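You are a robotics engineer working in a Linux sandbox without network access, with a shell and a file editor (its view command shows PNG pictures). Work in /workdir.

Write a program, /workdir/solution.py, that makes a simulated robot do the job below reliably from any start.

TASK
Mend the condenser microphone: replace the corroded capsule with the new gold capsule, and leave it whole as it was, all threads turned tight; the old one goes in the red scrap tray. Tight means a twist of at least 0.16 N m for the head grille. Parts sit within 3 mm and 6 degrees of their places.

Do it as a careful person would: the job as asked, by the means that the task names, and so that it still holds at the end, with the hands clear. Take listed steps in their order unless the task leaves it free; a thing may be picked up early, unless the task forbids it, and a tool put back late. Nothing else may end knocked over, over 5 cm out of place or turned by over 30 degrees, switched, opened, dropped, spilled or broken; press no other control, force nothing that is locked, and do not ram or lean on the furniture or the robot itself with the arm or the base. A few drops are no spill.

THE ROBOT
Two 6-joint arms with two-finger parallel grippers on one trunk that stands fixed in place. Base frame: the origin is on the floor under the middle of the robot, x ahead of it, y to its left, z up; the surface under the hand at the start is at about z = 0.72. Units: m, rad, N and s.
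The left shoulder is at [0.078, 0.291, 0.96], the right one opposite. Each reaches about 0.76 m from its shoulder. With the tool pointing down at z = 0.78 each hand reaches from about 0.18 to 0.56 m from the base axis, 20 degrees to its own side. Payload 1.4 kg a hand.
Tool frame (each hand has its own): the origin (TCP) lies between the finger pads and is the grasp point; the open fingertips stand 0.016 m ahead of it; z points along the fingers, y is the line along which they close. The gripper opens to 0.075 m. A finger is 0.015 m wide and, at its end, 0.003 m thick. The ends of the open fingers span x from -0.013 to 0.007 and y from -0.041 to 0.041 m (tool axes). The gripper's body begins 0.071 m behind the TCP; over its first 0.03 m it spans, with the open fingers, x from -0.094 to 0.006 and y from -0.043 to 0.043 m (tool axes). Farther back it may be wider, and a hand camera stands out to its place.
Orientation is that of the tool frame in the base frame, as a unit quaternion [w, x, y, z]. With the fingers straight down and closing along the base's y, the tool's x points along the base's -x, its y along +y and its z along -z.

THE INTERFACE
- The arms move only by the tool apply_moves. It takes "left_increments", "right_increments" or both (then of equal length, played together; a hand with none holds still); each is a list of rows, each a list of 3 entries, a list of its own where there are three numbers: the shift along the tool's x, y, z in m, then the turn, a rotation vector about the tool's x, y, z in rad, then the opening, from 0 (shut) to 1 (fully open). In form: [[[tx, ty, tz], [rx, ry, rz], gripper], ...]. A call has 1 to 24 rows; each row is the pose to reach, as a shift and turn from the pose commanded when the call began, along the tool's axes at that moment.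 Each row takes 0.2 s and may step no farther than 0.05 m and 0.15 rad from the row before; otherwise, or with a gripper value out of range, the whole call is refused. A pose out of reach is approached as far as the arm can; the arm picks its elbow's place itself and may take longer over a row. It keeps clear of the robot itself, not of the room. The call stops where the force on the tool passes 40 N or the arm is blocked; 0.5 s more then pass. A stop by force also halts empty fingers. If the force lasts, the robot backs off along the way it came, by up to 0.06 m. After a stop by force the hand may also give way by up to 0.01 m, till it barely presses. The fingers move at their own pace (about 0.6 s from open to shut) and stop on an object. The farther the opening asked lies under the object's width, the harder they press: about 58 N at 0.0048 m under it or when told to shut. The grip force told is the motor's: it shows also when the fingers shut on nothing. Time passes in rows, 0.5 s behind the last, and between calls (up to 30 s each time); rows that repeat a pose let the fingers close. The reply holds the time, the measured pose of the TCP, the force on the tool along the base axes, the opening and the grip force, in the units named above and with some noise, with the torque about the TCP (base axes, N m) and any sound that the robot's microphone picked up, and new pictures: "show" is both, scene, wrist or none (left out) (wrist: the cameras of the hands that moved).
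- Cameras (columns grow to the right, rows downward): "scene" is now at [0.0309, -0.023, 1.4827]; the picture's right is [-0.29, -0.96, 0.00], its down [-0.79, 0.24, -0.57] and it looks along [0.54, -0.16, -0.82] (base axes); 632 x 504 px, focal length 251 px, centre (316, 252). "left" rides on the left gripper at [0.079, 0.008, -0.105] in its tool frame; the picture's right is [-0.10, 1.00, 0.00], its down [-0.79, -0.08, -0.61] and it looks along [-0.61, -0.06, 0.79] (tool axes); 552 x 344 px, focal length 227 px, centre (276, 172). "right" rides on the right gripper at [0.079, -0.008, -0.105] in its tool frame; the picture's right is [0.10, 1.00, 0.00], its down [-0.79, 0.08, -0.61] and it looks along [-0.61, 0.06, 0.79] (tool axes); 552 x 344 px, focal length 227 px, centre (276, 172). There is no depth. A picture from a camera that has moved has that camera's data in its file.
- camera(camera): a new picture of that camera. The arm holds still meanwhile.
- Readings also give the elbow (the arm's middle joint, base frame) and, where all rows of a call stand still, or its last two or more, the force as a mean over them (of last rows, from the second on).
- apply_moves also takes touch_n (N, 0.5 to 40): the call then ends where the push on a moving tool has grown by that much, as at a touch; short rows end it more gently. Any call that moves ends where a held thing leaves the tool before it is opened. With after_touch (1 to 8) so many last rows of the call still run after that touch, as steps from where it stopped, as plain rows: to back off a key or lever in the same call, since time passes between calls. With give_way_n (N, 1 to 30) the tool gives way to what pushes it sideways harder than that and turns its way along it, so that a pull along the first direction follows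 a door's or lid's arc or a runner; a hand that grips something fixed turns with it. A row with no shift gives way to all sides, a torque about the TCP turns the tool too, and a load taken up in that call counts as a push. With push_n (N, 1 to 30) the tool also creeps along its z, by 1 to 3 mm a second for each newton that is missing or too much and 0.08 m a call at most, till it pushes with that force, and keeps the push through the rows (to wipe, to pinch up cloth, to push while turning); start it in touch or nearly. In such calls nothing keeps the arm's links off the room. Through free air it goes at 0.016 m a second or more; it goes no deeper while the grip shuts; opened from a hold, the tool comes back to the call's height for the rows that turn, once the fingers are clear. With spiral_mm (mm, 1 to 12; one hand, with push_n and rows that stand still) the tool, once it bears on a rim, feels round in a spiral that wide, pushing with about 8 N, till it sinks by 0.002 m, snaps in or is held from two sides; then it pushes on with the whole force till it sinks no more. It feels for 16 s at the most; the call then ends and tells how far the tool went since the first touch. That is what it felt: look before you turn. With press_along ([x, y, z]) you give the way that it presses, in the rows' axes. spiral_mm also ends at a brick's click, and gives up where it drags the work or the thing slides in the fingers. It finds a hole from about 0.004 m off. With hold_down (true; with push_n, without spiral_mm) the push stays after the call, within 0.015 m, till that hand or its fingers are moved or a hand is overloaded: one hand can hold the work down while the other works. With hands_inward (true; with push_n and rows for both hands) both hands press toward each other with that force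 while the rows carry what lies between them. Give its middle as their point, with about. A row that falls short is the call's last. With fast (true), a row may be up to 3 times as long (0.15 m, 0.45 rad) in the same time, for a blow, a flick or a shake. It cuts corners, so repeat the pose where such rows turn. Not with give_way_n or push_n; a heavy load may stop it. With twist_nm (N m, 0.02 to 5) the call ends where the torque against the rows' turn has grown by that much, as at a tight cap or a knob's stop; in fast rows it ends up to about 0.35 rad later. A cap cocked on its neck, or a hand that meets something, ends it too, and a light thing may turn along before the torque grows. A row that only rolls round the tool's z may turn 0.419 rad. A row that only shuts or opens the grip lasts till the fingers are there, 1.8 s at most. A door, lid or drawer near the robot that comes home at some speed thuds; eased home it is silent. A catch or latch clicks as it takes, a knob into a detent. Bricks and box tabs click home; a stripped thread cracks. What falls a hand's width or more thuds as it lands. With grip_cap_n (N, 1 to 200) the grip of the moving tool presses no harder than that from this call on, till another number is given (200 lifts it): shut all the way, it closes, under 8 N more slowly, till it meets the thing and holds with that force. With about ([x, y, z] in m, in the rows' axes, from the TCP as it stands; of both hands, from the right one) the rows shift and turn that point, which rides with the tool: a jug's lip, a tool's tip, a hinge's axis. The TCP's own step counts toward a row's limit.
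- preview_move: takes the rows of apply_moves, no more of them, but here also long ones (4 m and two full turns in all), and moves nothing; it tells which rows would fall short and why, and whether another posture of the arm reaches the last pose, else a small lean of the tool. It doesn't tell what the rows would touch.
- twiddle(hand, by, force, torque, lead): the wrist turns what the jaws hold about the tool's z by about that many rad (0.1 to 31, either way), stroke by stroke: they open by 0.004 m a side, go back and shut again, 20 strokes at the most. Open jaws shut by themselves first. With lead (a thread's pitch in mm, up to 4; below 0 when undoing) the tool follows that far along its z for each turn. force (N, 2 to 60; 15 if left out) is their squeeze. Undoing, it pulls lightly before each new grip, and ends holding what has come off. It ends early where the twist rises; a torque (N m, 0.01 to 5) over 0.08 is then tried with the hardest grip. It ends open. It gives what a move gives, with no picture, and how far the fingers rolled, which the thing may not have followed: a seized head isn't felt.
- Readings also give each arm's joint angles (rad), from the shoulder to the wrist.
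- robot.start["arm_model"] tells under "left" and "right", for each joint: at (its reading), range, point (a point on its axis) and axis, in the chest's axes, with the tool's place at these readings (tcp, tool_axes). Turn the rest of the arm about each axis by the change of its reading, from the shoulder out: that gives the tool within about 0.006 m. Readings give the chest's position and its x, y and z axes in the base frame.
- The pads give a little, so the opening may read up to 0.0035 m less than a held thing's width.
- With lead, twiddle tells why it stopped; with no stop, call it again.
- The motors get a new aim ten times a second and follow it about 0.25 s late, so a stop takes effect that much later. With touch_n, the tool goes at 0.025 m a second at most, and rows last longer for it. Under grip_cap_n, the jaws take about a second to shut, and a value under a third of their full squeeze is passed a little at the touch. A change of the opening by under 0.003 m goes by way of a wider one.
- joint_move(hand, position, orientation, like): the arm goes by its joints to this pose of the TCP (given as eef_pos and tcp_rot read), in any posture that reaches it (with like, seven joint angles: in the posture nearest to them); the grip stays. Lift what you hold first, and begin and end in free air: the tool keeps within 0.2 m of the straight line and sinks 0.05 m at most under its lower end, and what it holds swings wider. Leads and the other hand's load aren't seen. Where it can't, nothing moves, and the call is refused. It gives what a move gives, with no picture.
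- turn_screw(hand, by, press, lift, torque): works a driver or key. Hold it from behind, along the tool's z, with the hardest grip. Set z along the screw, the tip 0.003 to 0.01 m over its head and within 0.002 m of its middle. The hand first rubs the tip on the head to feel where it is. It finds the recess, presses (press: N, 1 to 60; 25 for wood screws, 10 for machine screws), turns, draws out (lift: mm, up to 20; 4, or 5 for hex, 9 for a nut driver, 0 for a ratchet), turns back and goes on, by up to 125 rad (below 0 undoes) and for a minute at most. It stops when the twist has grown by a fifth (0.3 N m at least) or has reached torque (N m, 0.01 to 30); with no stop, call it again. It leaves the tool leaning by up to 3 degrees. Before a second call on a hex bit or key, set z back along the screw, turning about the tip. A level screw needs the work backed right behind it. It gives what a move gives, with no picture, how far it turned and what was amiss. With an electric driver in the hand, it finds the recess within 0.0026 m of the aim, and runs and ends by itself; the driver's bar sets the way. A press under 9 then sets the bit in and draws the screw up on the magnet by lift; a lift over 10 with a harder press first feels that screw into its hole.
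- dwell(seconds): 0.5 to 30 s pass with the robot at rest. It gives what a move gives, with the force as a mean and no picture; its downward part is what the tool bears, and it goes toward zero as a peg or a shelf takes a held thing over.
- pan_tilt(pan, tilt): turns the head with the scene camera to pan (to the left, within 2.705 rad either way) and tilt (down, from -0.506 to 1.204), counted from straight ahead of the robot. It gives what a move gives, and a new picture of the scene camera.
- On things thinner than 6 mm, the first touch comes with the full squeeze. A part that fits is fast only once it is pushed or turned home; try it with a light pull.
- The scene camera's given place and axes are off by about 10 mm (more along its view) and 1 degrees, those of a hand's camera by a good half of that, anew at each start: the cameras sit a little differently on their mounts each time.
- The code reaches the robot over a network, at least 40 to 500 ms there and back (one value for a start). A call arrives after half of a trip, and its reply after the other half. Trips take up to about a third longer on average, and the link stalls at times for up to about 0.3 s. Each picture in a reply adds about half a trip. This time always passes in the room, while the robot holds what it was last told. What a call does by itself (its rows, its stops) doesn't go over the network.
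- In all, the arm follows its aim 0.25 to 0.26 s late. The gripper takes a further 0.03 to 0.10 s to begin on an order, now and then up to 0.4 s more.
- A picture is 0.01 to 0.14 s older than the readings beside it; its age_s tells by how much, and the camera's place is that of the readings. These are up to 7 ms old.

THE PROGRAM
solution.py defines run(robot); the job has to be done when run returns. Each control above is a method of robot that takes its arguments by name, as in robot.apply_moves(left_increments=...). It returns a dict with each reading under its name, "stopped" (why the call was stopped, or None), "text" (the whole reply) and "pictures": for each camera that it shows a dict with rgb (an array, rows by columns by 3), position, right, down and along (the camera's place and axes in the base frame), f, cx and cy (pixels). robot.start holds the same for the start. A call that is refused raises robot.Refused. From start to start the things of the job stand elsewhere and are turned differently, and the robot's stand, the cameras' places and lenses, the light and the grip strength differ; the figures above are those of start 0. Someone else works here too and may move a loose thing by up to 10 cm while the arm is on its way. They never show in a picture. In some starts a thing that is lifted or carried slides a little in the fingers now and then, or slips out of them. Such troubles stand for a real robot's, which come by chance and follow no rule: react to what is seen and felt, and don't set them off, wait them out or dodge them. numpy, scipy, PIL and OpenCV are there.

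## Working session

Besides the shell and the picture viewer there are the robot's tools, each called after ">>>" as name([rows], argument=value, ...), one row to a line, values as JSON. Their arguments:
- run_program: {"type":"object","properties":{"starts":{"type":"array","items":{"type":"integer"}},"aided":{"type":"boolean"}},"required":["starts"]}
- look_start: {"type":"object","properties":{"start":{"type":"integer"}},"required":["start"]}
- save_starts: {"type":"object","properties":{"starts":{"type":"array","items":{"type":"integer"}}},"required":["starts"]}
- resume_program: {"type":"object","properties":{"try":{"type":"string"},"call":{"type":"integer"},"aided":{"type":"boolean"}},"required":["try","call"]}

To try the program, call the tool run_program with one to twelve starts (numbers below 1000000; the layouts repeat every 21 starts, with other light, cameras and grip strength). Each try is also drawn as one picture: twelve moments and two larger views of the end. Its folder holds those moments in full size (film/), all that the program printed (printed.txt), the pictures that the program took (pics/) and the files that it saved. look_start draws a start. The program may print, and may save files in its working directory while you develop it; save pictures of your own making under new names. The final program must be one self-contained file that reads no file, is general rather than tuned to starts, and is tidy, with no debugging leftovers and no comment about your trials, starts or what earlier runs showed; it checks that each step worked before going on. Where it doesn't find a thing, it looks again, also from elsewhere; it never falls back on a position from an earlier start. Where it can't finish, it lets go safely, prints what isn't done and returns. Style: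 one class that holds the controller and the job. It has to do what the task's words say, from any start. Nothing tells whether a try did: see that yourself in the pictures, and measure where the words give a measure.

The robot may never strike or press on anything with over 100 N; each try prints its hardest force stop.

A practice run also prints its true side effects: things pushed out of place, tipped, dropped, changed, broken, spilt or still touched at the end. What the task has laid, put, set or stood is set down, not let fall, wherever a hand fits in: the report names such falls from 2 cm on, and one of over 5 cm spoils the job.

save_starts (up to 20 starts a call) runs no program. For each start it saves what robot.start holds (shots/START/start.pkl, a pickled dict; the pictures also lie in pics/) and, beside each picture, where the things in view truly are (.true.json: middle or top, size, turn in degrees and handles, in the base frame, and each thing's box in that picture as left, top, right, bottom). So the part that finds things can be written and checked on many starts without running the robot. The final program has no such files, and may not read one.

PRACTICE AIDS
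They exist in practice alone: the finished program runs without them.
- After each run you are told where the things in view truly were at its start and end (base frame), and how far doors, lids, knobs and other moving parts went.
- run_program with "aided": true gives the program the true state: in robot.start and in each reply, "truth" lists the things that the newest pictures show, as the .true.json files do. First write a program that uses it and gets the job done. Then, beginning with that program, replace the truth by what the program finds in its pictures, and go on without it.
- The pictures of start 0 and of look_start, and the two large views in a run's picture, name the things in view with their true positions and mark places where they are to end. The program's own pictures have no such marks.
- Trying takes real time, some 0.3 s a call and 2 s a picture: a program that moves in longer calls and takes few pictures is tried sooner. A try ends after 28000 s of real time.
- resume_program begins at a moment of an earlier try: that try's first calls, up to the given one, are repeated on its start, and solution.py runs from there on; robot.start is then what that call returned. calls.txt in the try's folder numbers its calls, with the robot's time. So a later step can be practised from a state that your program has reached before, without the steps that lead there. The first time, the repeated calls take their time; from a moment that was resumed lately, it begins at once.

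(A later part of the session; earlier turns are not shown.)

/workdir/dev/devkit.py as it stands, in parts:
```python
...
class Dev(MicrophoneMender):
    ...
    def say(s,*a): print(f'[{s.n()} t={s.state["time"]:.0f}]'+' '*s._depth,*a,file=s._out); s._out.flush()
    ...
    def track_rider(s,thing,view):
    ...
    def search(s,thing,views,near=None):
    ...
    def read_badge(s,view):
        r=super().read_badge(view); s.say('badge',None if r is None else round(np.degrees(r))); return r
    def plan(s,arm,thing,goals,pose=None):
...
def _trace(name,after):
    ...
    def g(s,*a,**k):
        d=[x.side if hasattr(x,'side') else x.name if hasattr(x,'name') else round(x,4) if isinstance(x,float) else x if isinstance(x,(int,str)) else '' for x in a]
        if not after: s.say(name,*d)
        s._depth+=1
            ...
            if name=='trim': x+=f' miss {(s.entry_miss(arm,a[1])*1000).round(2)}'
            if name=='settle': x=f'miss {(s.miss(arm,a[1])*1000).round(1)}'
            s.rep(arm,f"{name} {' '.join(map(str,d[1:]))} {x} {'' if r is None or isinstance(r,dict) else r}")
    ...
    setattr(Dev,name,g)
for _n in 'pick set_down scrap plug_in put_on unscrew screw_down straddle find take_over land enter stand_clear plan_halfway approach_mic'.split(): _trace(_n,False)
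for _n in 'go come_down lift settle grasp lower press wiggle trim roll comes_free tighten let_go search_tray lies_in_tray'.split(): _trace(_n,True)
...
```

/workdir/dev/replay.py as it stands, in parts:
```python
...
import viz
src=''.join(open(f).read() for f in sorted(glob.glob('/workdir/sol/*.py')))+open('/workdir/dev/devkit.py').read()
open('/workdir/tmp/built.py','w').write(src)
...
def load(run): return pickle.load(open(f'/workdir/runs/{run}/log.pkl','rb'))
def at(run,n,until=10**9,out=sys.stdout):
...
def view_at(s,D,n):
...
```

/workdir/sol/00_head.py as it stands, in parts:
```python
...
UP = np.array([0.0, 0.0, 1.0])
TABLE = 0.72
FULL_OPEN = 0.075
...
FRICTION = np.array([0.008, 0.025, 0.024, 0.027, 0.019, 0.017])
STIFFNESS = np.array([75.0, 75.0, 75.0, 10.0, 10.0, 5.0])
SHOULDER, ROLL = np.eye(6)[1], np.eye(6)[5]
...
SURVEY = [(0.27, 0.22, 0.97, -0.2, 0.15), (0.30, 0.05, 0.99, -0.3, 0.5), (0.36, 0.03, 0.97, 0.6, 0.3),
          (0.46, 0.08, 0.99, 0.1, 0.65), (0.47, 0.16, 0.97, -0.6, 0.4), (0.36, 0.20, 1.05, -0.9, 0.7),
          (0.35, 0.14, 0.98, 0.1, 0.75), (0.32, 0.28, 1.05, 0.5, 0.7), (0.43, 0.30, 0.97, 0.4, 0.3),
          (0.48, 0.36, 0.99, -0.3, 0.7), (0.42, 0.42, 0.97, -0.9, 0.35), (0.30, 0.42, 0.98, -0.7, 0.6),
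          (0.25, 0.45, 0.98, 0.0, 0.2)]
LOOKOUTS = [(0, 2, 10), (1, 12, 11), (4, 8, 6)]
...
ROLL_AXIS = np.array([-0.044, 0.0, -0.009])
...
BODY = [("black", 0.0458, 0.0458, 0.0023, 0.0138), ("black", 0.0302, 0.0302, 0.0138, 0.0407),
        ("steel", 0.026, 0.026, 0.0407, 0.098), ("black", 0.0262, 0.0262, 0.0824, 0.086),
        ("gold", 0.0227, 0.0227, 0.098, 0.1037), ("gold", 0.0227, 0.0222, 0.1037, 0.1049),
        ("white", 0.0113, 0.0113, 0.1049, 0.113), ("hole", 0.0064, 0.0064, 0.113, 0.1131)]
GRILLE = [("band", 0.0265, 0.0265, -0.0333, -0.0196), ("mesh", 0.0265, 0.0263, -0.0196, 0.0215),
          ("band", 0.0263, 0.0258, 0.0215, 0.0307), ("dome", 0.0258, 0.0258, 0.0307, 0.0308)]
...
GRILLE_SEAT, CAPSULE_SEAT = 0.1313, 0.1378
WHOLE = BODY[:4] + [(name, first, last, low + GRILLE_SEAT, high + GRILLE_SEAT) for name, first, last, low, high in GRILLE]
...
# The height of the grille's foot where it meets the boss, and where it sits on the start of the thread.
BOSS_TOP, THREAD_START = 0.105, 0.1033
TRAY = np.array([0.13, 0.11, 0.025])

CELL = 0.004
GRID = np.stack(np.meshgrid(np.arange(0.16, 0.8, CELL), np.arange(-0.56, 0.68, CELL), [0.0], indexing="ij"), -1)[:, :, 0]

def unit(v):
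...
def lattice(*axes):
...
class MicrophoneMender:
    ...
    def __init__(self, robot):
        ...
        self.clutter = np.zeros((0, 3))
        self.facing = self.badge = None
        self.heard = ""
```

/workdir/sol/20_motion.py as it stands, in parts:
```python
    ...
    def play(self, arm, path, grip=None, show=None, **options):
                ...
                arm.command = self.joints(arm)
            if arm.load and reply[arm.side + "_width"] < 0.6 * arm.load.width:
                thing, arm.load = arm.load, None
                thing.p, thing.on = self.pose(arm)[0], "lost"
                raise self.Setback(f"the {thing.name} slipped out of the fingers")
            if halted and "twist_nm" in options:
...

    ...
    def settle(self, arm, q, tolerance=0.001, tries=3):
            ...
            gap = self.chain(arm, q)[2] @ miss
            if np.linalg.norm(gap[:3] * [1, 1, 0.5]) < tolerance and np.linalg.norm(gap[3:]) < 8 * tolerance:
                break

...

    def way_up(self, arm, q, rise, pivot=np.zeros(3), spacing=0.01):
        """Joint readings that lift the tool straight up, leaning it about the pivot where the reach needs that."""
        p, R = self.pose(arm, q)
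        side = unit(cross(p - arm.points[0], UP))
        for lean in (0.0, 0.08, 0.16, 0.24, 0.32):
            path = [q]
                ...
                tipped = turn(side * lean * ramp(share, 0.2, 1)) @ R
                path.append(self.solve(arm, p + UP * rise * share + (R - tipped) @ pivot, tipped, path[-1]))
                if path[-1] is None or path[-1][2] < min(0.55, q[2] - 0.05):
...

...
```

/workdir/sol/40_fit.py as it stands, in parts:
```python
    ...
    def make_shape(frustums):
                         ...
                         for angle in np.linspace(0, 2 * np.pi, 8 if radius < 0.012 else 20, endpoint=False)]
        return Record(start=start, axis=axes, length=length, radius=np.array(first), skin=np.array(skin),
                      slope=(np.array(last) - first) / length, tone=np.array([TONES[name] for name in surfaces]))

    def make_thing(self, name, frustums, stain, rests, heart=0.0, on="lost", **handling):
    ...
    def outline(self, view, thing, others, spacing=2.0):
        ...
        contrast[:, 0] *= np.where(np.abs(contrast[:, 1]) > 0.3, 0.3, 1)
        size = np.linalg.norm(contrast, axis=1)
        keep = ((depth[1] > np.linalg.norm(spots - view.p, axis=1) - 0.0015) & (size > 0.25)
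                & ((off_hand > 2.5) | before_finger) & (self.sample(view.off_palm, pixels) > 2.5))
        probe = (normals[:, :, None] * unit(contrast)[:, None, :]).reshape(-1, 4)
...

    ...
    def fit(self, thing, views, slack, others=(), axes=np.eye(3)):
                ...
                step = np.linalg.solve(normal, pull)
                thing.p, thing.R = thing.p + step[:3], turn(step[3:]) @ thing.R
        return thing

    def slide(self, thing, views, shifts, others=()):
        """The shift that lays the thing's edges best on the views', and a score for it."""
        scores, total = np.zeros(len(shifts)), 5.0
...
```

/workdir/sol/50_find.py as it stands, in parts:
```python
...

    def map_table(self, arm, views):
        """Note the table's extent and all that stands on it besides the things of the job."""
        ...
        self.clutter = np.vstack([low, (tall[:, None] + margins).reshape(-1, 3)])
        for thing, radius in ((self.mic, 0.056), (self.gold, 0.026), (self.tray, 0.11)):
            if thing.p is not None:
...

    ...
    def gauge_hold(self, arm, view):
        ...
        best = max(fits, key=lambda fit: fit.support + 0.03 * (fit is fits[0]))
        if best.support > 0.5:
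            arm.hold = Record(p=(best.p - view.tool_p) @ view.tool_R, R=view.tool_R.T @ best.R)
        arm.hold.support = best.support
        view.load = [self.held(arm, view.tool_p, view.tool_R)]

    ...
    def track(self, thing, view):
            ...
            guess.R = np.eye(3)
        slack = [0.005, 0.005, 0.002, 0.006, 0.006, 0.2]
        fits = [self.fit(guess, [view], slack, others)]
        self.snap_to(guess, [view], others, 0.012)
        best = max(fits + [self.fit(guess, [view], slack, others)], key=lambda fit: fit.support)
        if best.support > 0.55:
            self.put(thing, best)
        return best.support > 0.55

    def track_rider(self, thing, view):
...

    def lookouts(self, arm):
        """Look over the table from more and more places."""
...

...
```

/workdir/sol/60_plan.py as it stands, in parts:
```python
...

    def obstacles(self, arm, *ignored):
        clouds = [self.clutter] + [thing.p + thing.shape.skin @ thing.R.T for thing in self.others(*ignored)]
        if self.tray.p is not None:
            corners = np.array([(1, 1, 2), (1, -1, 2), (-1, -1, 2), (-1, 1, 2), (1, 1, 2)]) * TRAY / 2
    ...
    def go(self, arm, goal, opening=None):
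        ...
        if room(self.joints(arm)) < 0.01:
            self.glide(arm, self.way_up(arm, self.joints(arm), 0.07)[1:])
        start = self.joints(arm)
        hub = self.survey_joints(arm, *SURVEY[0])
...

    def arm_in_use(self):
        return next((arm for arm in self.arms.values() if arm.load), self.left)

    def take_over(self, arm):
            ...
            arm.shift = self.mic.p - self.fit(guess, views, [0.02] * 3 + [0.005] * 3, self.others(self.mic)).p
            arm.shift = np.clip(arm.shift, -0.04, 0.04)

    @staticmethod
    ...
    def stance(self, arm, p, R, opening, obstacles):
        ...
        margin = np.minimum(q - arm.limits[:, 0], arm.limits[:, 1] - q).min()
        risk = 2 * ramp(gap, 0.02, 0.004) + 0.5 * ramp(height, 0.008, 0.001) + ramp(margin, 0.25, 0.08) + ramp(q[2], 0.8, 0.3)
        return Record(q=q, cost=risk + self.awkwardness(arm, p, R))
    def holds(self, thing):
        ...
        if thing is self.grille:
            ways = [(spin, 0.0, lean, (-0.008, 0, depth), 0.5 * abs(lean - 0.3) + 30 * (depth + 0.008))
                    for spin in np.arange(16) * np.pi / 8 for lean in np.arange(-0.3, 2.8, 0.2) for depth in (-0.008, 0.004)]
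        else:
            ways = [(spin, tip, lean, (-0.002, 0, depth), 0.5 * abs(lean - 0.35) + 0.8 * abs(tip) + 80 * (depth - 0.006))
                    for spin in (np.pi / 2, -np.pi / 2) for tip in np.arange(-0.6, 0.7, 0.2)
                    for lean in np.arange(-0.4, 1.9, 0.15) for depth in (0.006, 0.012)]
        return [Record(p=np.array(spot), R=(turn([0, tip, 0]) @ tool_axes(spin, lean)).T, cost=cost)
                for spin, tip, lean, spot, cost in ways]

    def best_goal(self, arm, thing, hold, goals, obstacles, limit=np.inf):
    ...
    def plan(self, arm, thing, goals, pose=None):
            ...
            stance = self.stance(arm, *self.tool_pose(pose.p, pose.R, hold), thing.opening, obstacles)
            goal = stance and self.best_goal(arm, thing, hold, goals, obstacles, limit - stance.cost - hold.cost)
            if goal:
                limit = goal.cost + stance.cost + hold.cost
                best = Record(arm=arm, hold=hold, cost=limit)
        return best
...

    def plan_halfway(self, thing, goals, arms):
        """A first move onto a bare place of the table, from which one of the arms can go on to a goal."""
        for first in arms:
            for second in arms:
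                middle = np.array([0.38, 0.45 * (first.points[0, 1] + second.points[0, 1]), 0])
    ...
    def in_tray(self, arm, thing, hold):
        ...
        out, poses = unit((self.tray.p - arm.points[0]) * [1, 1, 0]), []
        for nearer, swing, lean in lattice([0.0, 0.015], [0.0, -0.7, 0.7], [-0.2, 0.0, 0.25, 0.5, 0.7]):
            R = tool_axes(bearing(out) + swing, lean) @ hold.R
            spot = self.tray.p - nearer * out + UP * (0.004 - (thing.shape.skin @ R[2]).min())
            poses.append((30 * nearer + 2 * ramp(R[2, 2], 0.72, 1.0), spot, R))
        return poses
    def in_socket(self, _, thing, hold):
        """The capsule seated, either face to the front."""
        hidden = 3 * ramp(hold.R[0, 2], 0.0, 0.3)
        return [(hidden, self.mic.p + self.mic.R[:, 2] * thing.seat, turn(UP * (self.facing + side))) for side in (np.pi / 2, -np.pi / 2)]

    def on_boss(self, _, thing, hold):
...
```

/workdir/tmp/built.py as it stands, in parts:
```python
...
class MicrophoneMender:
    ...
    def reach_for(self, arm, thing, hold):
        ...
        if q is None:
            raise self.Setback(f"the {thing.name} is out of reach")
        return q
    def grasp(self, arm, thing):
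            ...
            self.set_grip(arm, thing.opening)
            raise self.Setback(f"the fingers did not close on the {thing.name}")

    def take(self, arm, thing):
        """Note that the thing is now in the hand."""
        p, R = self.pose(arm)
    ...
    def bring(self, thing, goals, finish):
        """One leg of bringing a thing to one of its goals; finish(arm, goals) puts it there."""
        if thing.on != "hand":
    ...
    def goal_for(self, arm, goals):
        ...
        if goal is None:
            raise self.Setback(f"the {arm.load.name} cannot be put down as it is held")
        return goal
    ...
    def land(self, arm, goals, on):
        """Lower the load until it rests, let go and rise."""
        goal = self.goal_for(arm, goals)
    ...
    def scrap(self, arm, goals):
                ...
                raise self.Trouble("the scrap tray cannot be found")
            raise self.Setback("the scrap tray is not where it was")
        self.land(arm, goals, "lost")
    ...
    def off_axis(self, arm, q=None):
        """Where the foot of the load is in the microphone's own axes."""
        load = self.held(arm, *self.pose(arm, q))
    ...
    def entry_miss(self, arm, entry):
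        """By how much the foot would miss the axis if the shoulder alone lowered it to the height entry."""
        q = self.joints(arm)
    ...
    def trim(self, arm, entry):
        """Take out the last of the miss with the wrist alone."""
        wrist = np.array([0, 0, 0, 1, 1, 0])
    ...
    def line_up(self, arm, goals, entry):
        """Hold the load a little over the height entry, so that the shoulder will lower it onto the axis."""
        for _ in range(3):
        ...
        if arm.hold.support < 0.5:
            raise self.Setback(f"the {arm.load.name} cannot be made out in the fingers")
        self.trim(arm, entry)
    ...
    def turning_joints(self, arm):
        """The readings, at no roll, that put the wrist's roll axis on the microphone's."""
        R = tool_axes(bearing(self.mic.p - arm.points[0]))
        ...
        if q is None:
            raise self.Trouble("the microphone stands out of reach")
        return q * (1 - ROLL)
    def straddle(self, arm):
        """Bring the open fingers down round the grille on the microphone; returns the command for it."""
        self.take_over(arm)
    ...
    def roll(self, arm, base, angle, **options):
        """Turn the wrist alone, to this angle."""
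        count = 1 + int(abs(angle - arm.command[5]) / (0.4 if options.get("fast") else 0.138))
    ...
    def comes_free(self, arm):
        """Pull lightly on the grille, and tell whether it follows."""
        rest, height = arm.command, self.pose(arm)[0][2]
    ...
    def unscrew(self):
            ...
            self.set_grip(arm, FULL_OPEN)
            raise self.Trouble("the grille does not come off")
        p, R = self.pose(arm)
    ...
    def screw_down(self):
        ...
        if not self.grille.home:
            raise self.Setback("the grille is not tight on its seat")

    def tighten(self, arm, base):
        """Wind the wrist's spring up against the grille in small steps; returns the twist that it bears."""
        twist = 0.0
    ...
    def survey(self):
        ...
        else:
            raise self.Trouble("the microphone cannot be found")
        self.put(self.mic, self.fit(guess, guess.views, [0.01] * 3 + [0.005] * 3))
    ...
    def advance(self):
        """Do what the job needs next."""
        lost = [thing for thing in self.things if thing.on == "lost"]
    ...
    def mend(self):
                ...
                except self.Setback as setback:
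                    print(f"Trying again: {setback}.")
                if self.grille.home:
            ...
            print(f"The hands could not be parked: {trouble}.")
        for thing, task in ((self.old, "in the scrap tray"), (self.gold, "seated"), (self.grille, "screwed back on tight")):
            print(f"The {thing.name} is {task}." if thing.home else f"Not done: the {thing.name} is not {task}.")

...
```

View /workdir/tmp/a.png

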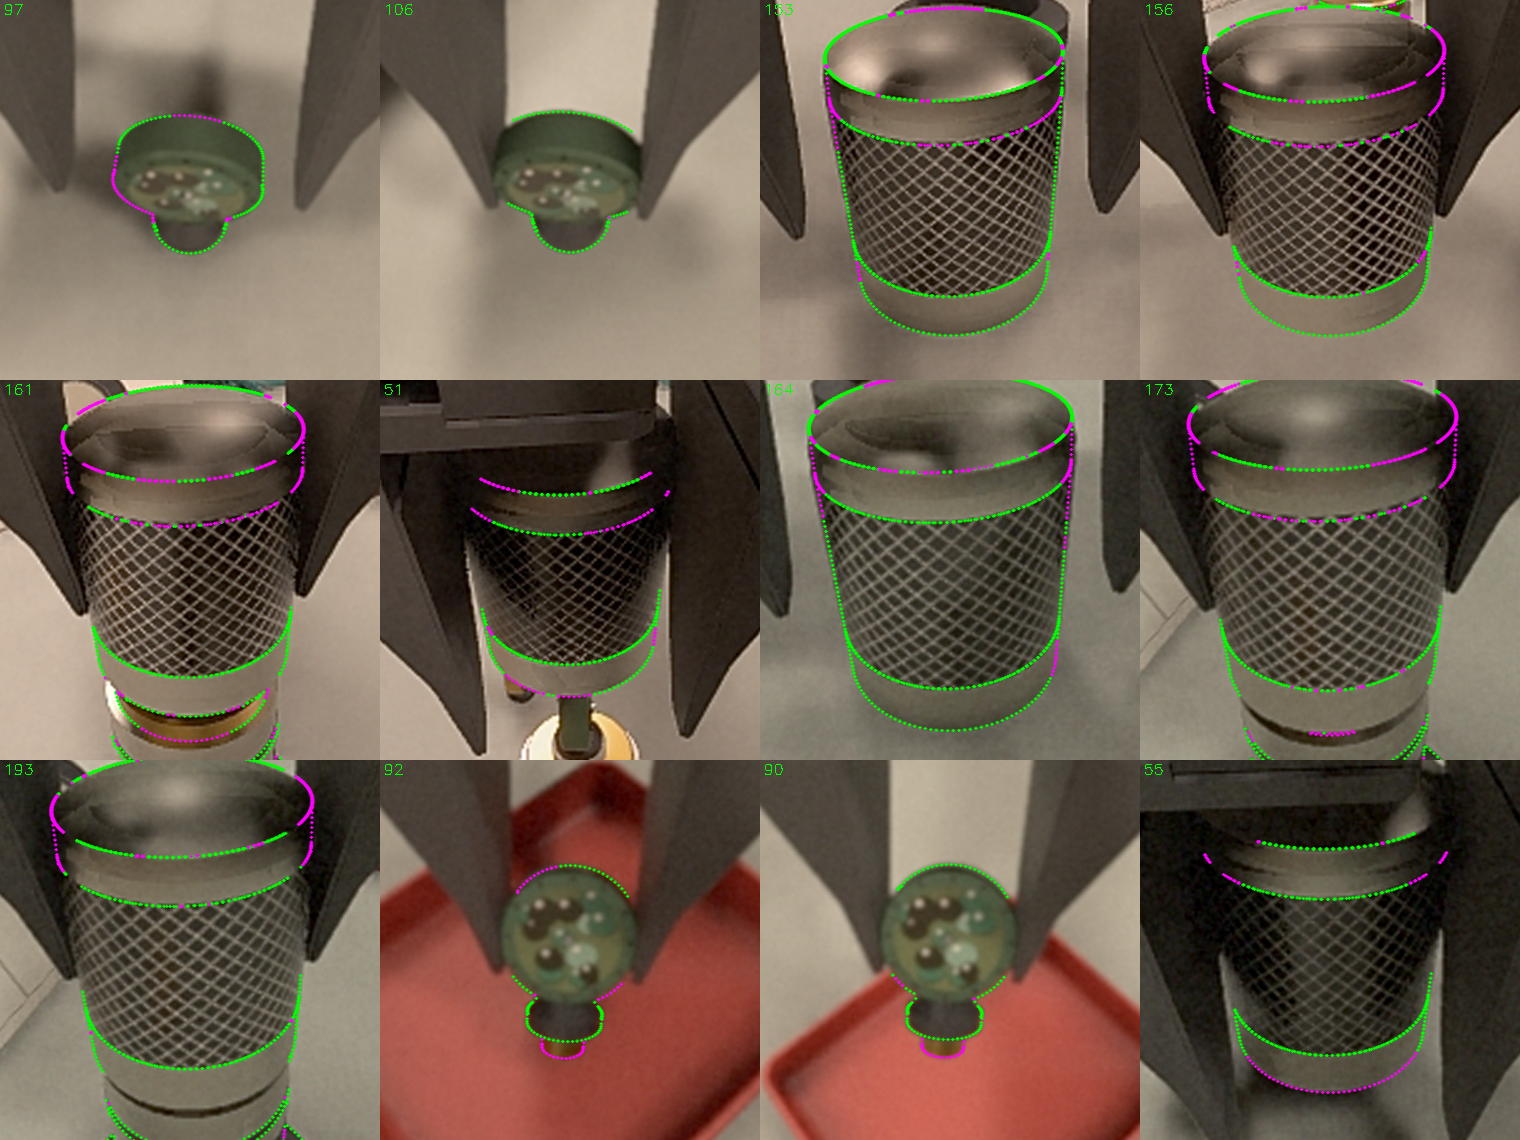

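```bash
cd /workdir; cp -r sol tmp/sol_v1; python - <<'E'
import re
def sub(f,a,b,n=1):
    s=open(f).read(); assert s.count(a)>=1,(f,a); 
    if n==1: assert s.count(a)==1,(f,a,s.count(a))
    open(f,'w').write(s.replace(a,b))
H,M,F,N,P,J=('sol/'+x for x in ('00_head.py','20_motion.py','40_fit.py','50_find.py','60_plan.py','70_job.py'))
# head
sub(H,'''BOSS_TOP, THREAD_START = 0.105, 0.1033
''','''BOSS_TOP, THREAD_START = 0.105, 0.1033
SOCKET_TOP, THREAD_TURN = 0.113, 6 * np.pi
''')
sub(H,'''        self.facing = self.badge = None
        self.heard = ""
''','''        self.facing = None
        self.heard = ""
        self.doubt = 0
        self.random = np.random.default_rng(0)
''')
# motion
sub(M,'''            if arm.load and reply[arm.side + "_width"] < 0.6 * arm.load.width:
                thing, arm.load = arm.load, None
                thing.p, thing.on = self.pose(arm)[0], "lost"
''','''            if arm.load and reply[arm.side + "_width"] < 0.004:
                thing, arm.load = arm.load, None
                thing.p, thing.on = None, "lost"
''')
sub(M,'np.linalg.norm(gap[:3] * [1, 1, 0.5])','np.linalg.norm(gap[:3] * [1, 1, 0.4])')
sub(M,'''    def way_up(self, arm, q, rise, pivot=np.zeros(3), spacing=0.01):
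        """Joint readings that lift the tool straight up, leaning it about the pivot where the reach needs that."""
        p, R = self.pose(arm, q)
        side = unit(cross(p - arm.points[0], UP))
''','''    def way_out(self, arm, q, rise, pivot=np.zeros(3), spacing=0.01, upward=False):
        """Joint readings that lift a load, or draw the empty hand back; it leans about the pivot if its reach needs that."""
        p, R = self.pose(arm, q)
        way = UP if upward or arm.load else -R[:, 2]
        pivot = arm.hold.p if arm.load else pivot
        side = unit(cross(p - arm.points[0], UP))
''')
sub(M,'p + UP * rise * share + (R','p + way * rise * share + (R')
# fit
sub(F,'''skin=np.array(skin),
''','''skin=np.array(skin),
                      round=np.all(axes[:, 2] > 0.99),
''')
sub(F,'''        size = np.linalg.norm(contrast, axis=1)
        keep =''','''        size = np.linalg.norm(contrast, axis=1)
        before_finger &= np.abs(contrast[:, 1]) > 0.3
        keep =''')
sub(F,'''                thing.p, thing.R = thing.p + step[:3], turn(step[3:]) @ thing.R
        return thing
''','''                thing.p, thing.R = thing.p + step[:3], turn(step[3:]) @ thing.R
            if thing.shape.round:
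                thing.R = turn(cross(R0[:, 2], thing.R[:, 2])) @ R0
        return thing
''')
E
cat > tmp/b3.py <<'E'
import sys; sys.path.insert(0,'dev')
from replay import *
import importlib
# badge statistics on logged looks
for run in sys.argv[1:]:
    D=load(run); out=[]
    ks=sorted(D['snaps'])
    for n,e in enumerate(D['log']):
        if n==0 or not e[2].get('pictures'): continue
        k=min([c for c in ks if c>=n]); s=at(D,k,out=open('/dev/null','w'))
        v=view_at(s,D,n); t=v.truth.get('microphone body')
        if not t: continue
        s.mic.R=np.eye(3); gr=v.truth.get('head grille')
        whole=gr and np.linalg.norm(np.array(gr['centre'])-t['centre'])<0.083
        s.mic.shape=s.make_shape(WHOLE if whole else BODY)
        for x in (s.grille,s.old,s.gold): x.p=None
        if not s.shows(v,s.mic.p+UP*0.06) or not s.track(s.mic,v): continue
        b=MicrophoneMender.read_badge(s,v)
        off=np.degrees(wrap(bearing(v.p-s.mic.p)-np.radians(t['yaw']-90)))
        out.append(f"{n}:{off:.0f}/{np.linalg.norm(v.p-s.mic.p):.2f}/"+('-' if b is None else f"{np.degrees(wrap(b-np.radians(t['yaw']-90))):+.1f}"))
    print(run,' '.join(out))
E
python tmp/b3.py 020_start0 020_start5 020_start3 020_start10
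```

```text
020_start0 2:-84/0.39/- 4:18/0.37/+0.3 12:-141/0.51/- 13:-119/0.51/- 14:-109/0.51/- 16:-84/0.34/- 18:-83/0.26/- 51:-86/0.33/- 60:-12/0.32/- 62:-6/0.26/+0.6 65:-3/0.27/+0.5 68:-2/0.33/- 81:20/0.52/-0.2 82:9/0.41/-0.3 86:37/0.56/-0.2 91:44/0.71/- 92:30/0.71/+0.4 119:66/0.23/- 130:70/0.22/- 132:2/0.30/+0.1 135:-4/0.27/+0.4 142:-1/0.26/+1.0 147:-1/0.30/+0.2 149:-119/0.35/- 161:-97/0.26/- 169:-75/0.24/- 174:-82/0.32/- 176:-82/0.26/- 209:-72/0.33/-
020_start5 3:-6/0.45/-0.0 4:22/0.40/-0.3 5:-5/0.33/- 6:-53/0.38/- 7:-45/0.48/- 8:-15/0.39/-0.7 11:-64/0.47/- 13:-52/0.60/- 14:-45/0.62/- 16:-28/0.32/-1.3 18:-28/0.25/-1.5 52:-30/0.31/-1.9 62:29/0.48/+0.2 63:9/0.42/+0.6 64:37/0.37/- 65:70/0.44/- 66:64/0.55/- 67:37/0.45/-0.1 70:77/0.57/- 73:60/0.71/- 78:2/0.23/-0.1 81:-1/0.22/+0.4 83:-0/0.22/+0.6 115:7/0.29/- 118:5/0.25/-0.4 124:5/0.24/-0.5 128:5/0.24/-1.0 130:13/0.25/-0.1 133:1/0.25/-1.0 140:2/0.24/-1.1 144:10/0.24/-0.4 146:1/0.24/-0.9 149:9/0.24/-1.0 155:9/0.24/-0.9 160:9/0.29/- 162:-31/0.34/-1.9 169:-60/0.31/- 193:-58/0.24/- 198:-26/0.31/-1.1 200:-26/0.25/-1.8 232:-22/0.31/-0.9
020_start3 2:7/0.47/+0.2 3:33/0.47/-0.4 4:56/0.47/- 8:27/0.41/-0.1 9:10/0.47/+0.1 10:-5/0.38/-0.1 11:-39/0.38/-0.5 12:-48/0.46/- 13:-30/0.52/-0.7 16:-7/0.32/-0.7 18:-6/0.25/-0.1 52:-8/0.32/+0.7 63:9/0.47/+0.6 65:58/0.47/- 67:-46/0.46/- 71:9/0.47/+0.1 73:58/0.47/- 75:-46/0.46/- 79:9/0.47/+1.1 81:57/0.47/- 83:-46/0.46/- 87:9/0.47/+1.0 89:58/0.47/- 91:-47/0.46/- 95:9/0.47/+1.2 97:57/0.47/- 99:-47/0.46/- 103:9/0.47/+1.1 105:58/0.47/- 107:-46/0.46/- 111:9/0.47/+1.1 113:57/0.47/- 115:-46/0.46/- 119:9/0.47/+1.3 121:58/0.47/- 123:-47/0.46/- 127:9/0.47/+0.9 129:57/0.47/- 131:-46/0.46/- 135:9/0.47/+0.2 137:58/0.47/- 139:-46/0.46/- 143:9/0.47/+0.4 145:58/0.47/- 147:-46/0.46/-
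020_start10 2:23/0.51/- 3:45/0.51/- 4:69/0.51/- 5:63/0.40/- 6:22/0.36/- 8:42/0.45/+3.1 9:28/0.50/-0.6 10:18/0.40/-0.2 11:-17/0.40/-0.3 12:-30/0.48/+1.0 13:-14/0.54/-0.7 16:14/0.33/-0.3 18:14/0.27/+0.0 52:9/0.33/-1.3 55:23/0.30/-0.2 63:19/0.51/-0.0 65:64/0.52/- 67:-34/0.49/-0.2 71:19/0.52/+0.8 73:64/0.52/- 75:-34/0.49/-2.0 79:19/0.51/-0.2 81:64/0.51/- 83:-34/0.49/-1.0 87:19/0.51/+0.7 89:64/0.51/- 91:-34/0.49/-2.1 95:19/0.51/+0.8 97:64/0.51/- 99:-34/0.49/-0.0 103:19/0.51/-0.3 105:64/0.51/- 107:-34/0.49/-1.0 111:19/0.51/-0.3 113:64/0.51/- 115:-34/0.49/-2.2 119:19/0.51/-0.1 121:64/0.52/- 123:-34/0.49/-1.3 127:19/0.51/+0.2 129:64/0.52/- 131:-34/0.49/-2.9 135:19/0.51/+0.0 137:64/0.52/- 139:-34/0.49/-2.9 143:19/0.52/-0.1 145:64/0.52/- 147:-34/0.49/-1.9
```

```bash
cd /workdir; python - <<'E'
def sub(f,a,b,n=1):
    s=open(f).read(); assert s.count(a)>=1,(f,a); 
    if n==1: assert s.count(a)==1,(f,a,s.count(a))
    open(f,'w').write(s.replace(a,b))
H,M,F,N,P,J=('sol/'+x for x in ('00_head.py','20_motion.py','40_fit.py','50_find.py','60_plan.py','70_job.py'))
sub(N,'''    def map_table(self, arm, views):''','''    def note_facing(self, views):
        angles = [angle for angle in map(self.read_badge, views) if angle is not None]
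        if angles:
            self.facing = bearing(np.median([heading(angle) for angle in angles], axis=0))

    def map_table(self, arm, views):''')
sub(N,"((self.mic, 0.056), (self.gold","((self.mic, 0.066), (self.gold")
sub(N,'''        if best.support > 0.5:
            arm.hold = Record(p=(best.p''','''        if best.support > FAIR_FIT:
            arm.hold = Record(p=(best.p''')
sub(N,'''        slack = [0.005, 0.005, 0.002, 0.006, 0.006, 0.2]
''','''        slack = [0.005, 0.005, 0.003, 0.006, 0.006, 0.2]
''')
sub(N,'''        if best.support > 0.55:
            self.put(thing, best)
        return best.support > 0.55
''','''        if best.support < FAIR_FIT:
            return False
        self.put(thing, best)
        if thing is self.mic:
            self.note_facing([view])
        return True
''')
sub(N,'''        if best.support > 0.5:
            self.put(thing, best, thing.on if thing.on == "thread" else "mic")
        return best.support > 0.5
''','''        if best.support > FAIR_FIT:
            self.put(thing, best, thing.on if thing.on == "thread" else "mic")
        return best.support > FAIR_FIT
''')
s=open(N).read(); i=s.index('    def lookouts(self, arm):')
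open(N,'w').write(s[:i]+'''    def lookouts(self):
        """Look over the table from more and more places, with a loaded hand or else with both in turn."""
        for arm in [self.carrier()] if self.carrier() else self.arms.values():
            self.take_over(arm)
            views = []
            for batch in LOOKOUTS:
                for index in batch:
                    self.go(arm, self.survey_joints(arm, *SURVEY[index]), FULL_OPEN)
                    views.append(self.look(arm))
                yield views

    def lies_in_tray(self, views):
        share, count = self.stain_map("dark", views, 0.012, self.others(self.old))
        inside = np.all(np.abs((GRID - self.tray.p) @ self.tray.R)[..., :2] < TRAY[:2] / 2 - 0.012, axis=2)
        return (share * (count > 0))[inside].sum() * CELL ** 2 > 2e-4

    def find_tray(self):
        if not any(self.search_tray(views) for views in self.lookouts()):
            raise self.Trouble("the scrap tray cannot be found")

    def find(self, thing):
        """Look for a thing whose place is no longer known."""
        for views in self.lookouts():
            if thing is self.old and self.search_tray(views) and self.lies_in_tray(views):
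                thing.on, thing.p, thing.home = "tray", None, True
                return
            fit = self.search(thing, views)
            if fit and fit.score > (0.6 if len(views) < 9 else 0.5):
                self.put(thing, fit)
                return self.note_facing(views if thing is self.mic else [])
            if thing is not self.mic and any(self.track(self.mic, view) and self.track_rider(thing, view) for view in views):
                return
        raise self.Setback(f"the {thing.name} cannot be found")
''')
sub(H,'''CELL = 0.004
''','''# The share of a thing's edges that a picture must show for the thing to count as seen.
FAIR_FIT = 0.47
CELL = 0.004
''')
# ---------------- plan
sub(P,'''        clouds = [self.clutter] + [thing.p + thing.shape.skin @ thing.R.T for thing in self.others(*ignored)]
''','''        clouds = [self.clutter] + [thing.p + thing.shape.skin @ thing.R.T for thing in self.things
                                   if thing.p is not None and thing.on != "hand" and thing is not ignored]
        if self.facing is not None:
            clouds.append(self.mic.p + KNOB @ turn(UP * self.facing).T)
''')
sub(P,'def obstacles(self, arm, *ignored):','def obstacles(self, arm, ignored=None):')
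sub(H,'''GRILLE = [(''','''# Corners of the knob on the microphone's side, with x toward its front.
KNOB = np.array([(x, y, z) for x in (-0.008, 0.008) for y in (0.046, 0.058) for z in (0.027, 0.043)])
GRILLE = [(''')
sub(P,'''            self.glide(arm, self.way_up(arm, self.joints(arm), 0.07)[1:])
''','''            self.lift(arm, 0.07)
''')
sub(P,'''    def arm_in_use(self):
        return next((arm for arm in self.arms.values() if arm.load), self.left)
''','''    def carrier(self):
        return next((arm for arm in self.arms.values() if arm.load), None)
''')
sub(P,'''            arm.shift = np.clip(arm.shift, -0.04, 0.04)
''','''            arm.shift = np.clip(arm.shift, -0.045, 0.045)
''')
sub(P,"+ ramp(margin, 0.25, 0.08) + ramp(q[2], 0.8, 0.3)","+ ramp(margin, 0.25, 0.08) + 2.5 * ramp(q[2], 0.8, 0.3)")
sub(P,'''            ways = [(spin, 0.0, lean, (-0.008, 0, depth), 0.5 * abs(lean - 0.3) + 30 * (depth + 0.008))''','''            ways = [(spin, 0.0, lean, (-0.008, 0, depth), 30 * (depth + 0.008))''')
sub(P,'''            ways = [(spin, tip, lean, (-0.002, 0, depth), 0.5 * abs(lean - 0.35) + 0.8 * abs(tip) + 80 * (depth - 0.006))''','''            ways = [(spin, tip, lean, (-0.002, 0, depth), 1.2 * abs(tip) + 150 * (depth - 0.004))''')
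sub(P,"for depth in (0.006, 0.012)]","for depth in (0.004, 0.011)]")
sub(P,'''        return [Record(p=np.array(spot), R=(turn([0, tip, 0]) @ tool_axes(spin, lean)).T, cost=cost)
''','''        return [Record(p=np.array(spot), R=(turn([0, tip, 0]) @ tool_axes(spin, lean)).T,
                       cost=cost + 0.5 * abs(lean - 0.35) + 1.5 * ramp(lean, 0.6, 1.4) + self.doubt * self.random.random())
''')
sub(P,'''            goal = stance and self.best_goal(arm, thing, hold, goals, obstacles, limit - stance.cost - hold.cost)
            if goal:
''','''            goal = stance and self.best_goal(arm, thing, hold, goals, obstacles, limit - stance.cost - hold.cost)
            if goal and all(self.clearance(arm, q, thing.opening, obstacles)[0] > 0.003
                            for q in self.way_out(arm, stance.q, 0.06, spacing=0.03)):
''')
sub(P,'''        for nearer, swing, lean in lattice([0.0, 0.015], [0.0, -0.7, 0.7], [-0.2, 0.0, 0.25, 0.5, 0.7]):''','''        for nearer, swing, lean in lattice([0.0, 0.012, 0.024], [0.0, -0.7, 0.7], [-0.2, 0.0, 0.25, 0.5, 0.7]):''')
sub(P,"poses.append((30 * nearer + 2 * ramp(R[2, 2], 0.72, 1.0), spot, R))","poses.append((2500 * nearer ** 2 + 0.4 * ramp(R[2, 2], 0.6, 0.9) + 3 * ramp(R[2, 2], 0.9, 0.97), spot, R))")
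sub(P,'''        """The capsule seated, either face to the front."""
        hidden = 3 * ramp(hold.R[0, 2], 0.0, 0.3)
        return [(hidden, self.mic.p + self.mic.R[:, 2] * thing.seat, turn(UP * (self.facing + side))) for side in (np.pi / 2, -np.pi / 2)]
''','''        """The capsule seated with either face to the front; failing that at any turn, to be taken anew from there."""
        hidden = 3 * ramp(hold.R[0, 2], 0.0, 0.3)
        return [(hidden + 4 * (step % 8 > 0), self.mic.p + self.mic.R[:, 2] * thing.seat,
                 turn(UP * (self.facing + (step + 4) * np.pi / 8))) for step in range(0, 16, 8 if thing.on == "mic" else 1)]
''')
E
cat > sol/70_job.py <<'E'

    # ------------------------------------------------------------------ picking and placing

    def come_down(self, arm, q, rise, pivot=np.zeros(3)):
        """Glide in to these readings from about rise before them."""
        self.glide(arm, self.way_out(arm, q, rise, pivot)[::-1])

    def lift(self, arm, rise, upward=False):
        self.glide(arm, self.way_out(arm, self.joints(arm), rise, upward=upward)[1:])

    def reach_for(self, arm, thing, hold):
        q = self.solve(arm, *self.tool_pose(thing.p, thing.R, hold))
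        if q is None:
            raise self.Setback(f"the {thing.name} is out of reach")
        return q

    def grasp(self, arm, thing):
        self.set_grip(arm, 0, thing.squeeze)
        if abs(self.state[arm.side + "_width"] - thing.width) > 0.0045:
            raise self.Setback(f"the fingers did not close on the {thing.name}")

    def take(self, arm, thing):
        """Note that the thing is now in the hand."""
        p, R = self.pose(arm)
        arm.hold = Record(p=(thing.p - p) @ R, R=R.T @ thing.R, support=1.0)
        arm.load, thing.on = thing, "hand"

    def let_go(self, arm, on, width):
        self.relax(arm)
        thing, pose = arm.load, self.held(arm, *self.pose(arm))
        thing.p, thing.R, thing.on, arm.load = pose.p, pose.R, on, None
        self.set_grip(arm, width)

    def pick(self, arm, thing, hold):
        rise = 0.075 if thing is self.grille else 0.06
        self.go(arm, self.way_out(arm, self.reach_for(arm, thing, hold), rise)[-1], thing.opening)
        self.confirm(arm, thing)
        self.come_down(arm, self.reach_for(arm, thing, hold), rise)
        for _ in range(3):
            view = self.confirm(arm, thing)
            q = self.reach_for(arm, thing, hold)
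            if np.linalg.norm((self.pose(arm, q)[0] - view.tool_p) @ view.tool_R * [0.7, 1, 0.7]) < 0.002:
                break
            self.settle(arm, q, 0.0018, 2)
        self.grasp(arm, thing)
        self.take(arm, thing)
        self.lift(arm, rise)
        self.look(arm)

    def choose_plan(self, thing, goals):
        """The left arm's plan, unless it is poor and the right arm has a clearly better one."""
        left = self.plan(self.left, thing, goals)
        if left and left.cost < 2.5:
            return left
        right = self.plan(self.arms["right"], thing, goals)
        return right if right and (not left or right.cost + 1.5 < left.cost) else left

    def bring(self, thing, goals, finish):
        """One leg of bringing a thing to one of its goals; finish(arm, goals) puts it there."""
        if thing.on != "hand":
            plan = self.choose_plan(thing, goals)
            if plan is None:
                (plan, goals), finish = self.plan_halfway(thing, goals), self.set_down
            self.take_over(plan.arm)
            self.pick(plan.arm, thing, plan.hold)
        arm = self.carrier()
        if arm.hold.support < FAIR_FIT or not self.best_goal(arm, thing, arm.hold, goals, self.obstacles(arm)):
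            goals, finish = self.aside, self.set_down
        finish(arm, goals)

    def goal_for(self, arm, goals):
        goal = self.best_goal(arm, arm.load, arm.hold, goals, self.obstacles(arm))
        if goal is None:
            raise self.Setback(f"the {arm.load.name} cannot be put down as it is held")
        return goal

    def hover(self, arm, goals, rise):
        self.go(arm, self.way_out(arm, self.goal_for(arm, goals).q, rise)[-1])

    def land(self, arm, goals, on):
        """Lower the load until it rests, let go and rise."""
        goal = self.goal_for(arm, goals)
        self.come_down(arm, self.way_out(arm, goal.q, 0.007)[-1], 0.045)
        self.look(arm)
        load = self.held(arm, *self.pose(arm))
        gap = (load.p + load.shape.skin @ load.R.T)[:, 2].min() - (goal.p + load.shape.skin @ goal.R.T)[:, 2].min()
        self.lower(arm, max(gap, 0) + 0.003)
        self.let_go(arm, on, min(arm.load.opening, arm.load.width + 0.02))
        self.lift(arm, 0.075)

    def set_down(self, arm, goals):
        thing = arm.load
        self.hover(arm, goals, 0.055)
        self.land(arm, goals, "table")
        thing.R = turn(UP * bearing(thing.R[:, 0])) if thing.R[2, 2] > 0.98 else thing.R
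        self.confirm(arm, thing)

    def scrap(self, arm, goals):
        self.hover(arm, goals, 0.07)
        before = self.tray.p
        if not self.search_tray([self.look(arm)]) or np.linalg.norm(self.tray.p - before) > 0.025:
            self.find_tray()
            raise self.Setback("the scrap tray is not where it was")
        self.land(arm, goals, "lost")
        self.set_grip(arm, FULL_OPEN)
        if self.lies_in_tray([self.look(arm)]):
            self.old.on, self.old.p, self.old.home = "tray", None, True

    # ------------------------------------------------------------------ fitting parts to the microphone

    def latched(self):
        """Whether a capsule was last heard to snap in rather than to pop out."""
        return self.heard.rfind("snap") > self.heard.rfind("pop")

    def off_axis(self, arm, q=None):
        """Where the foot of the load is in the microphone's own axes."""
        load = self.held(arm, *self.pose(arm, q))
        return (load.p + load.R[:, 2] * load.shape.skin[:, 2].min() - self.mic.p) @ self.mic.R

    def entry_joints(self, arm, goal, entry):
        """The readings at which the load, turned as at the goal, has its foot on the axis at the height entry."""
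        p = self.mic.p + self.mic.R[:, 2] * entry - goal.R[:, 2] * arm.load.shape.skin[:, 2].min()
        q = self.solve(arm, *self.tool_pose(p, goal.R, arm.hold), goal.q)
        return goal.q if q is None else q

    def entry_miss(self, arm, entry):
        """By how much the foot would miss the axis if the shoulder alone lowered it to the height entry."""
        q = self.joints(arm)
        for _ in range(3):
            q[1] += (self.off_axis(arm, q)[2] - entry) / self.lever(arm, q)
        return self.off_axis(arm, q)[:2]

    def trim(self, arm, entry):
        """Take out the last of the miss with the wrist alone."""
        wrist = np.array([0, 0, 0, 1, 1, 0])
        for _ in range(5):
            miss, q = self.entry_miss(arm, entry), self.joints(arm)
            if np.linalg.norm(miss) < 0.0009:
                break
            steps = np.array([(self.off_axis(arm, q + 0.001 * np.eye(6)[k]) - self.off_axis(arm, q)) / 0.001 for k in (1, 3, 4)])
            change = np.linalg.solve(steps.T, -np.r_[miss, 0.0])
            target = q + np.r_[0, 0, 0, change[1:], 0]
            self.shake_in(arm, np.where(wrist, target + (arm.command - q) / 2, arm.command), wrist)

    def line_up(self, arm, goals, entry):
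        """Hold the load a little over the height entry, so that the shoulder will lower it onto the axis."""
        goal = self.goal_for(arm, goals)
        for _ in range(3):
            q = self.entry_joints(arm, goal, entry)
            self.settle(arm, q - SHOULDER * 0.009 / self.lever(arm, q), 0.002, 2)
            self.confirm(arm, self.mic)
            goal = goal if arm.load is self.grille else self.goal_for(arm, goals)
            twist = rotvec_of(self.held(arm, *self.pose(arm)).R.T @ goal.R)
            if (np.linalg.norm(self.entry_miss(arm, entry)) < 0.003 and self.off_axis(arm)[2] > entry + 0.003
                    and np.linalg.norm(twist * [1, 1, arm.load is not self.grille]) < 0.035):
                break
        if arm.hold.support < FAIR_FIT:
            raise self.Setback(f"the {arm.load.name} cannot be made out in the fingers")
        self.trim(arm, entry)

    def approach_mic(self, arm, goals, rise, entry):
        """Look down on the microphone from above it, then bring the load near the height entry."""
        p, R = self.pose(arm, self.way_out(arm, self.goal_for(arm, goals).q, rise)[-1])
        lean = np.arccos(-R[2, 2])
        if lean > 0.6:
            steep = turn(unit(cross(UP, R[:, 2])) * (lean - 0.4)) @ R
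            stance = self.stance(arm, p + 0.01 * UP, steep, arm.load.width, self.obstacles(arm))
            if stance:
                self.go(arm, stance.q)
                self.confirm(arm, self.mic)
        self.hover(arm, goals, rise)
        if lean <= 0.6:
            self.confirm(arm, self.mic)
        q = self.entry_joints(arm, self.goal_for(arm, goals), entry)
        self.come_down(arm, self.way_out(arm, q, 0.011)[-1], rise - 0.018)

    def enter(self, arm, goals, entry, inside):
        """Lower the load's foot past the height entry, feeling round unless it gets down to inside."""
        self.line_up(arm, goals, entry)
        self.lower(arm, self.off_axis(arm)[2] - entry + 0.006)
        if self.off_axis(arm)[2] > inside:
            self.press(arm, 2)
            self.wiggle(arm)

    def push_home(self, arm):
        for force in (4, 6, 9):
            self.press(arm, force)
            if self.latched() or self.off_axis(arm)[2] > SOCKET_TOP - 0.002:
                break
        return self.latched()

    def plug_in(self, arm, goals):
        self.approach_mic(arm, goals, 0.045, SOCKET_TOP)
        for _ in range(4):
            self.enter(arm, goals, SOCKET_TOP, SOCKET_TOP - 0.004)
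            if self.push_home(arm):
                break
            self.lift(arm, 0.014)
            self.confirm(arm, self.mic)
        else:
            raise self.Setback("the gold capsule does not go into its socket")
        self.let_go(arm, "mic", self.gold.opening)
        self.lift(arm, 0.04)
        self.confirm(arm, self.gold)
        turned = wrap(bearing(self.gold.R[:, 1]) - self.facing, np.pi)
        self.gold.home = abs(turned) < 0.06

    def put_on(self, arm, goals):
        self.approach_mic(arm, goals, 0.075, BOSS_TOP)
        for _ in range(4):
            self.enter(arm, goals, BOSS_TOP, THREAD_START)
            self.confirm(arm, self.mic)
            foot = self.off_axis(arm)
            if foot[2] < BOSS_TOP + 0.001 and np.linalg.norm(foot[:2]) < 0.002:
                break
            self.lift(arm, 0.012)
        else:
            raise self.Setback("the grille does not go onto its thread")
        self.let_go(arm, "mic", FULL_OPEN)
        self.lift(arm, 0.075)

    # ------------------------------------------------------------------ the thread

    def turning_joints(self, arm):
        """The readings, at no roll, that put the wrist's roll axis on the microphone's."""
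        R = tool_axes(bearing(self.mic.p - arm.points[0]))
        q = self.solve(arm, self.mic.p + self.mic.R[:, 2] * GRILLE_SEAT - R @ ROLL_AXIS, R)
        if q is None:
            raise self.Trouble("the microphone stands out of reach")
        return q * (1 - ROLL)

    def straddle(self, arm):
        """Bring the open fingers down round the grille on the microphone; returns the command for it."""
        self.take_over(arm)
        self.go(arm, self.way_out(arm, self.turning_joints(arm), 0.075, ROLL_AXIS)[-1], FULL_OPEN)
        self.confirm(arm, self.grille if self.grille.on == "mic" else self.mic)
        self.come_down(arm, self.turning_joints(arm), 0.075, ROLL_AXIS)
        self.confirm(arm, self.mic)
        self.settle(arm, self.turning_joints(arm))
        return arm.command * (1 - ROLL)

    def roll(self, arm, base, angle, step=0.138, **options):
        """Turn the wrist alone, to this angle."""
        count = 1 + int(abs(angle - arm.command[5]) / step)
        return self.play(arm, np.linspace(arm.command, base + ROLL * angle, count + 1)[1:], **options)

    def swing_back(self, arm, base, angle):
        if arm.grip < 1:
            self.set_grip(arm, FULL_OPEN)
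        self.roll(arm, base, angle, 0.4, fast=True)

    def comes_free(self, arm):
        """Pull lightly on the grille, and tell whether it follows."""
        rest, height = arm.command, self.pose(arm)[0][2]
        self.glide(arm, self.way_out(arm, self.joints(arm), 0.014, ROLL_AXIS, 0.005)[1:])
        if self.pose(arm)[0][2] > height + 0.007:
            return True
        self.play(arm, [rest] * 2)
        return False

    def unscrew(self):
        arm = self.left
        base = self.straddle(arm)
        for stroke in range(10):
            self.swing_back(arm, base, -1.9)
            self.grasp(arm, self.grille)
            if stroke * 3.75 + 1.8 > THREAD_TURN:
                self.roll(arm, base, 0.0)
                if self.comes_free(arm):
                    break
            self.roll(arm, base, 1.9)
        else:
            raise self.Trouble("the grille does not come off")
        p, R = self.pose(arm)
        self.mic.shape = self.make_shape(BODY)
        self.grille.p, self.grille.R = p + R @ ROLL_AXIS - UP * 0.002, np.eye(3)
        self.take(arm, self.grille)
        for capsule in (self.old, self.gold):
            if capsule.on == "mic" and capsule.p is None:
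                capsule.p = self.mic.p + UP * capsule.seat
        self.lift(arm, 0.068)
        self.confirm(arm, self.old if self.old.on == "mic" else self.mic)
        if self.facing is None:
            self.facing = bearing(self.old.R[:, 1])

    def screw_down(self):
        """Turn the grille home: briskly while its thread runs free, slowly near the end."""
        arm = self.left
        base = self.straddle(arm)
        self.grille.on, turned, twist = "thread", 0.0, 0.0
        while twist < 0.33 and turned < 1.5 * THREAD_TURN:
            if arm.grip == 1 or arm.command[5] < -1.6:
                self.swing_back(arm, base, 1.65)
                self.grasp(arm, self.grille)
            before, free = self.joints(arm)[5], THREAD_TURN - 0.6 - turned
            span, step = (free, 0.138) if free > 0.2 else (0.85, 0.036)
            if self.roll(arm, base, max(before - span, -1.65), step, twist_nm=0.25 if free > 0.2 else 0.15)["stopped"]:
                twist = self.tighten(arm, base)
            turned += before - self.joints(arm)[5]
        self.swing_back(arm, base, 0.0)
        self.lift(arm, 0.075)
        self.grille.home = twist >= 0.33
        view = self.look(arm)
        if self.track(self.mic, view) and self.track_rider(self.grille, view):
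            self.grille.home &= (self.grille.p - self.mic.p) @ self.mic.R[:, 2] < GRILLE_SEAT + 0.002
        if not self.grille.home:
            raise self.Setback("the grille is not tight on its seat")

    def tighten(self, arm, base):
        """Wind the wrist's spring up against the grille in small steps; returns the twist that it bears."""
        for _ in range(4):
            self.play(arm, [base + ROLL * (self.joints(arm)[5] - 0.097)] * 3)
            twist = STIFFNESS[5] * (self.joints(arm)[5] - arm.command[5] - FRICTION[5])
            if twist >= 0.33:
                break
        self.play(arm, [base + ROLL * self.joints(arm)[5]] * 2)
        return twist

    # ------------------------------------------------------------------ the job

    def survey(self):
        right = self.arms["right"]
        self.travel(right, self.park_joints(right))
        views = self.calibrate(self.left)
        for rise in (0.0, -0.01, 0.01):
            self.level = TABLE + rise
            guess = self.search(self.mic, views)
            if guess:
                break
        else:
            raise self.Trouble("the microphone cannot be found")
        self.put(self.mic, self.fit(guess, guess.views, [0.01] * 3 + [0.005] * 3))
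        self.level = self.mic.p[2]
        self.note_facing(views)
        guess = self.search(self.gold, views)
        if guess:
            self.put(self.gold, guess)
        self.search_tray(views)
        self.map_table(self.left, views)

    def advance(self):
        """Do what the job needs next."""
        lost = [thing for thing in self.things if thing.on == "lost"]
        self.gold.home &= self.latched()
        if lost and (lost[0] is self.mic or not self.carrier()):
            self.find(lost[0])
        elif self.tray.p is None:
            self.find_tray()
        elif self.grille.on == "thread":
            self.unscrew()
        elif self.gold.home and self.grille.on == "mic":
            self.screw_down()
        elif self.gold.home:
            self.bring(self.grille, self.on_boss, self.put_on)
        elif self.grille.on in ("hand", "mic"):
            self.bring(self.grille, self.aside, self.set_down)
        elif not self.old.home:
            self.bring(self.old, self.in_tray, self.scrap)
        else:
            self.bring(self.gold, self.in_socket, self.plug_in)

    def retreat(self):
        """Take a hand that is down among the things up and out of them."""
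        for arm in self.arms.values():
            if not arm.load and arm.grip < 0.1:
                self.set_grip(arm, FULL_OPEN)
            for upward in (False, True):
                depth = self.level + 0.2 - self.pose(arm)[0][2]
                if depth > 0.01:
                    self.lift(arm, depth if upward else min(depth, 0.06), upward)

    def stand_clear(self):
        self.retreat()
        if self.carrier():
            self.set_down(self.carrier(), self.aside)
        for arm in self.arms.values():
            if arm.calibrated:
                self.go(arm, self.park_joints(arm), FULL_OPEN)

    def work(self):
        self.survey()
        for _ in range(30):
            try:
                if self.doubt:
                    self.retreat()
                self.advance()
                self.doubt = 0
            except self.Setback as setback:
                self.doubt += 0.5
                if self.doubt > 3:
                    raise
                print(f"Trying again: {setback}.")
            if self.grille.home:
                return

    def mend(self):
        for step in (self.work, self.stand_clear):
            try:
                step()
            except (self.Trouble, self.robot.Refused) as trouble:
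                print(f"Stopping: {trouble}.")
        for thing, task in ((self.old, "in the scrap tray"), (self.gold, "seated"), (self.grille, "screwed back on tight")):
            print(f"The {thing.name} is {task}." if thing.home else f"Not done: the {thing.name} is not {task}.")
E
python - <<'E'
def sub(f,a,b,n=1):
    s=open(f).read(); assert s.count(a)==1,(f,a,s.count(a))
    open(f,'w').write(s.replace(a,b))
P='/workdir/sol/60_plan.py'
sub(P,'def plan_halfway(self, thing, goals, arms):','def plan_halfway(self, thing, goals):')
sub(P,'''        for first in arms:
            for second in arms:''','''        for first in self.arms.values():
            for second in self.arms.values():''')
D='/workdir/dev/devkit.py'
sub(D,"x=f'miss {(s.miss(arm,a[1])*1000).round(1)}'","x=f'miss {((s.pose(arm,a[1])[0]-s.pose(arm)[0])*1000).round(1)}'")
sub(D,"r=super().read_badge(view); s.say('badge',None if r is None else round(np.degrees(r))); return r","r=super().read_badge(view); r is not None and s.say('badge yaw',round(np.degrees(wrap(r+np.pi/2)),1)); return r")
sub(D,"plan_halfway approach_mic","plan_halfway approach_mic retreat find_tray")
sub(D,"not after: s.say(name,*d)","not after and name!='take_over': s.say(name,*d)")
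E
grep -n "way_up\|arm_in_use\|self.badge" sol/*.py
```

```text
(no output)
```

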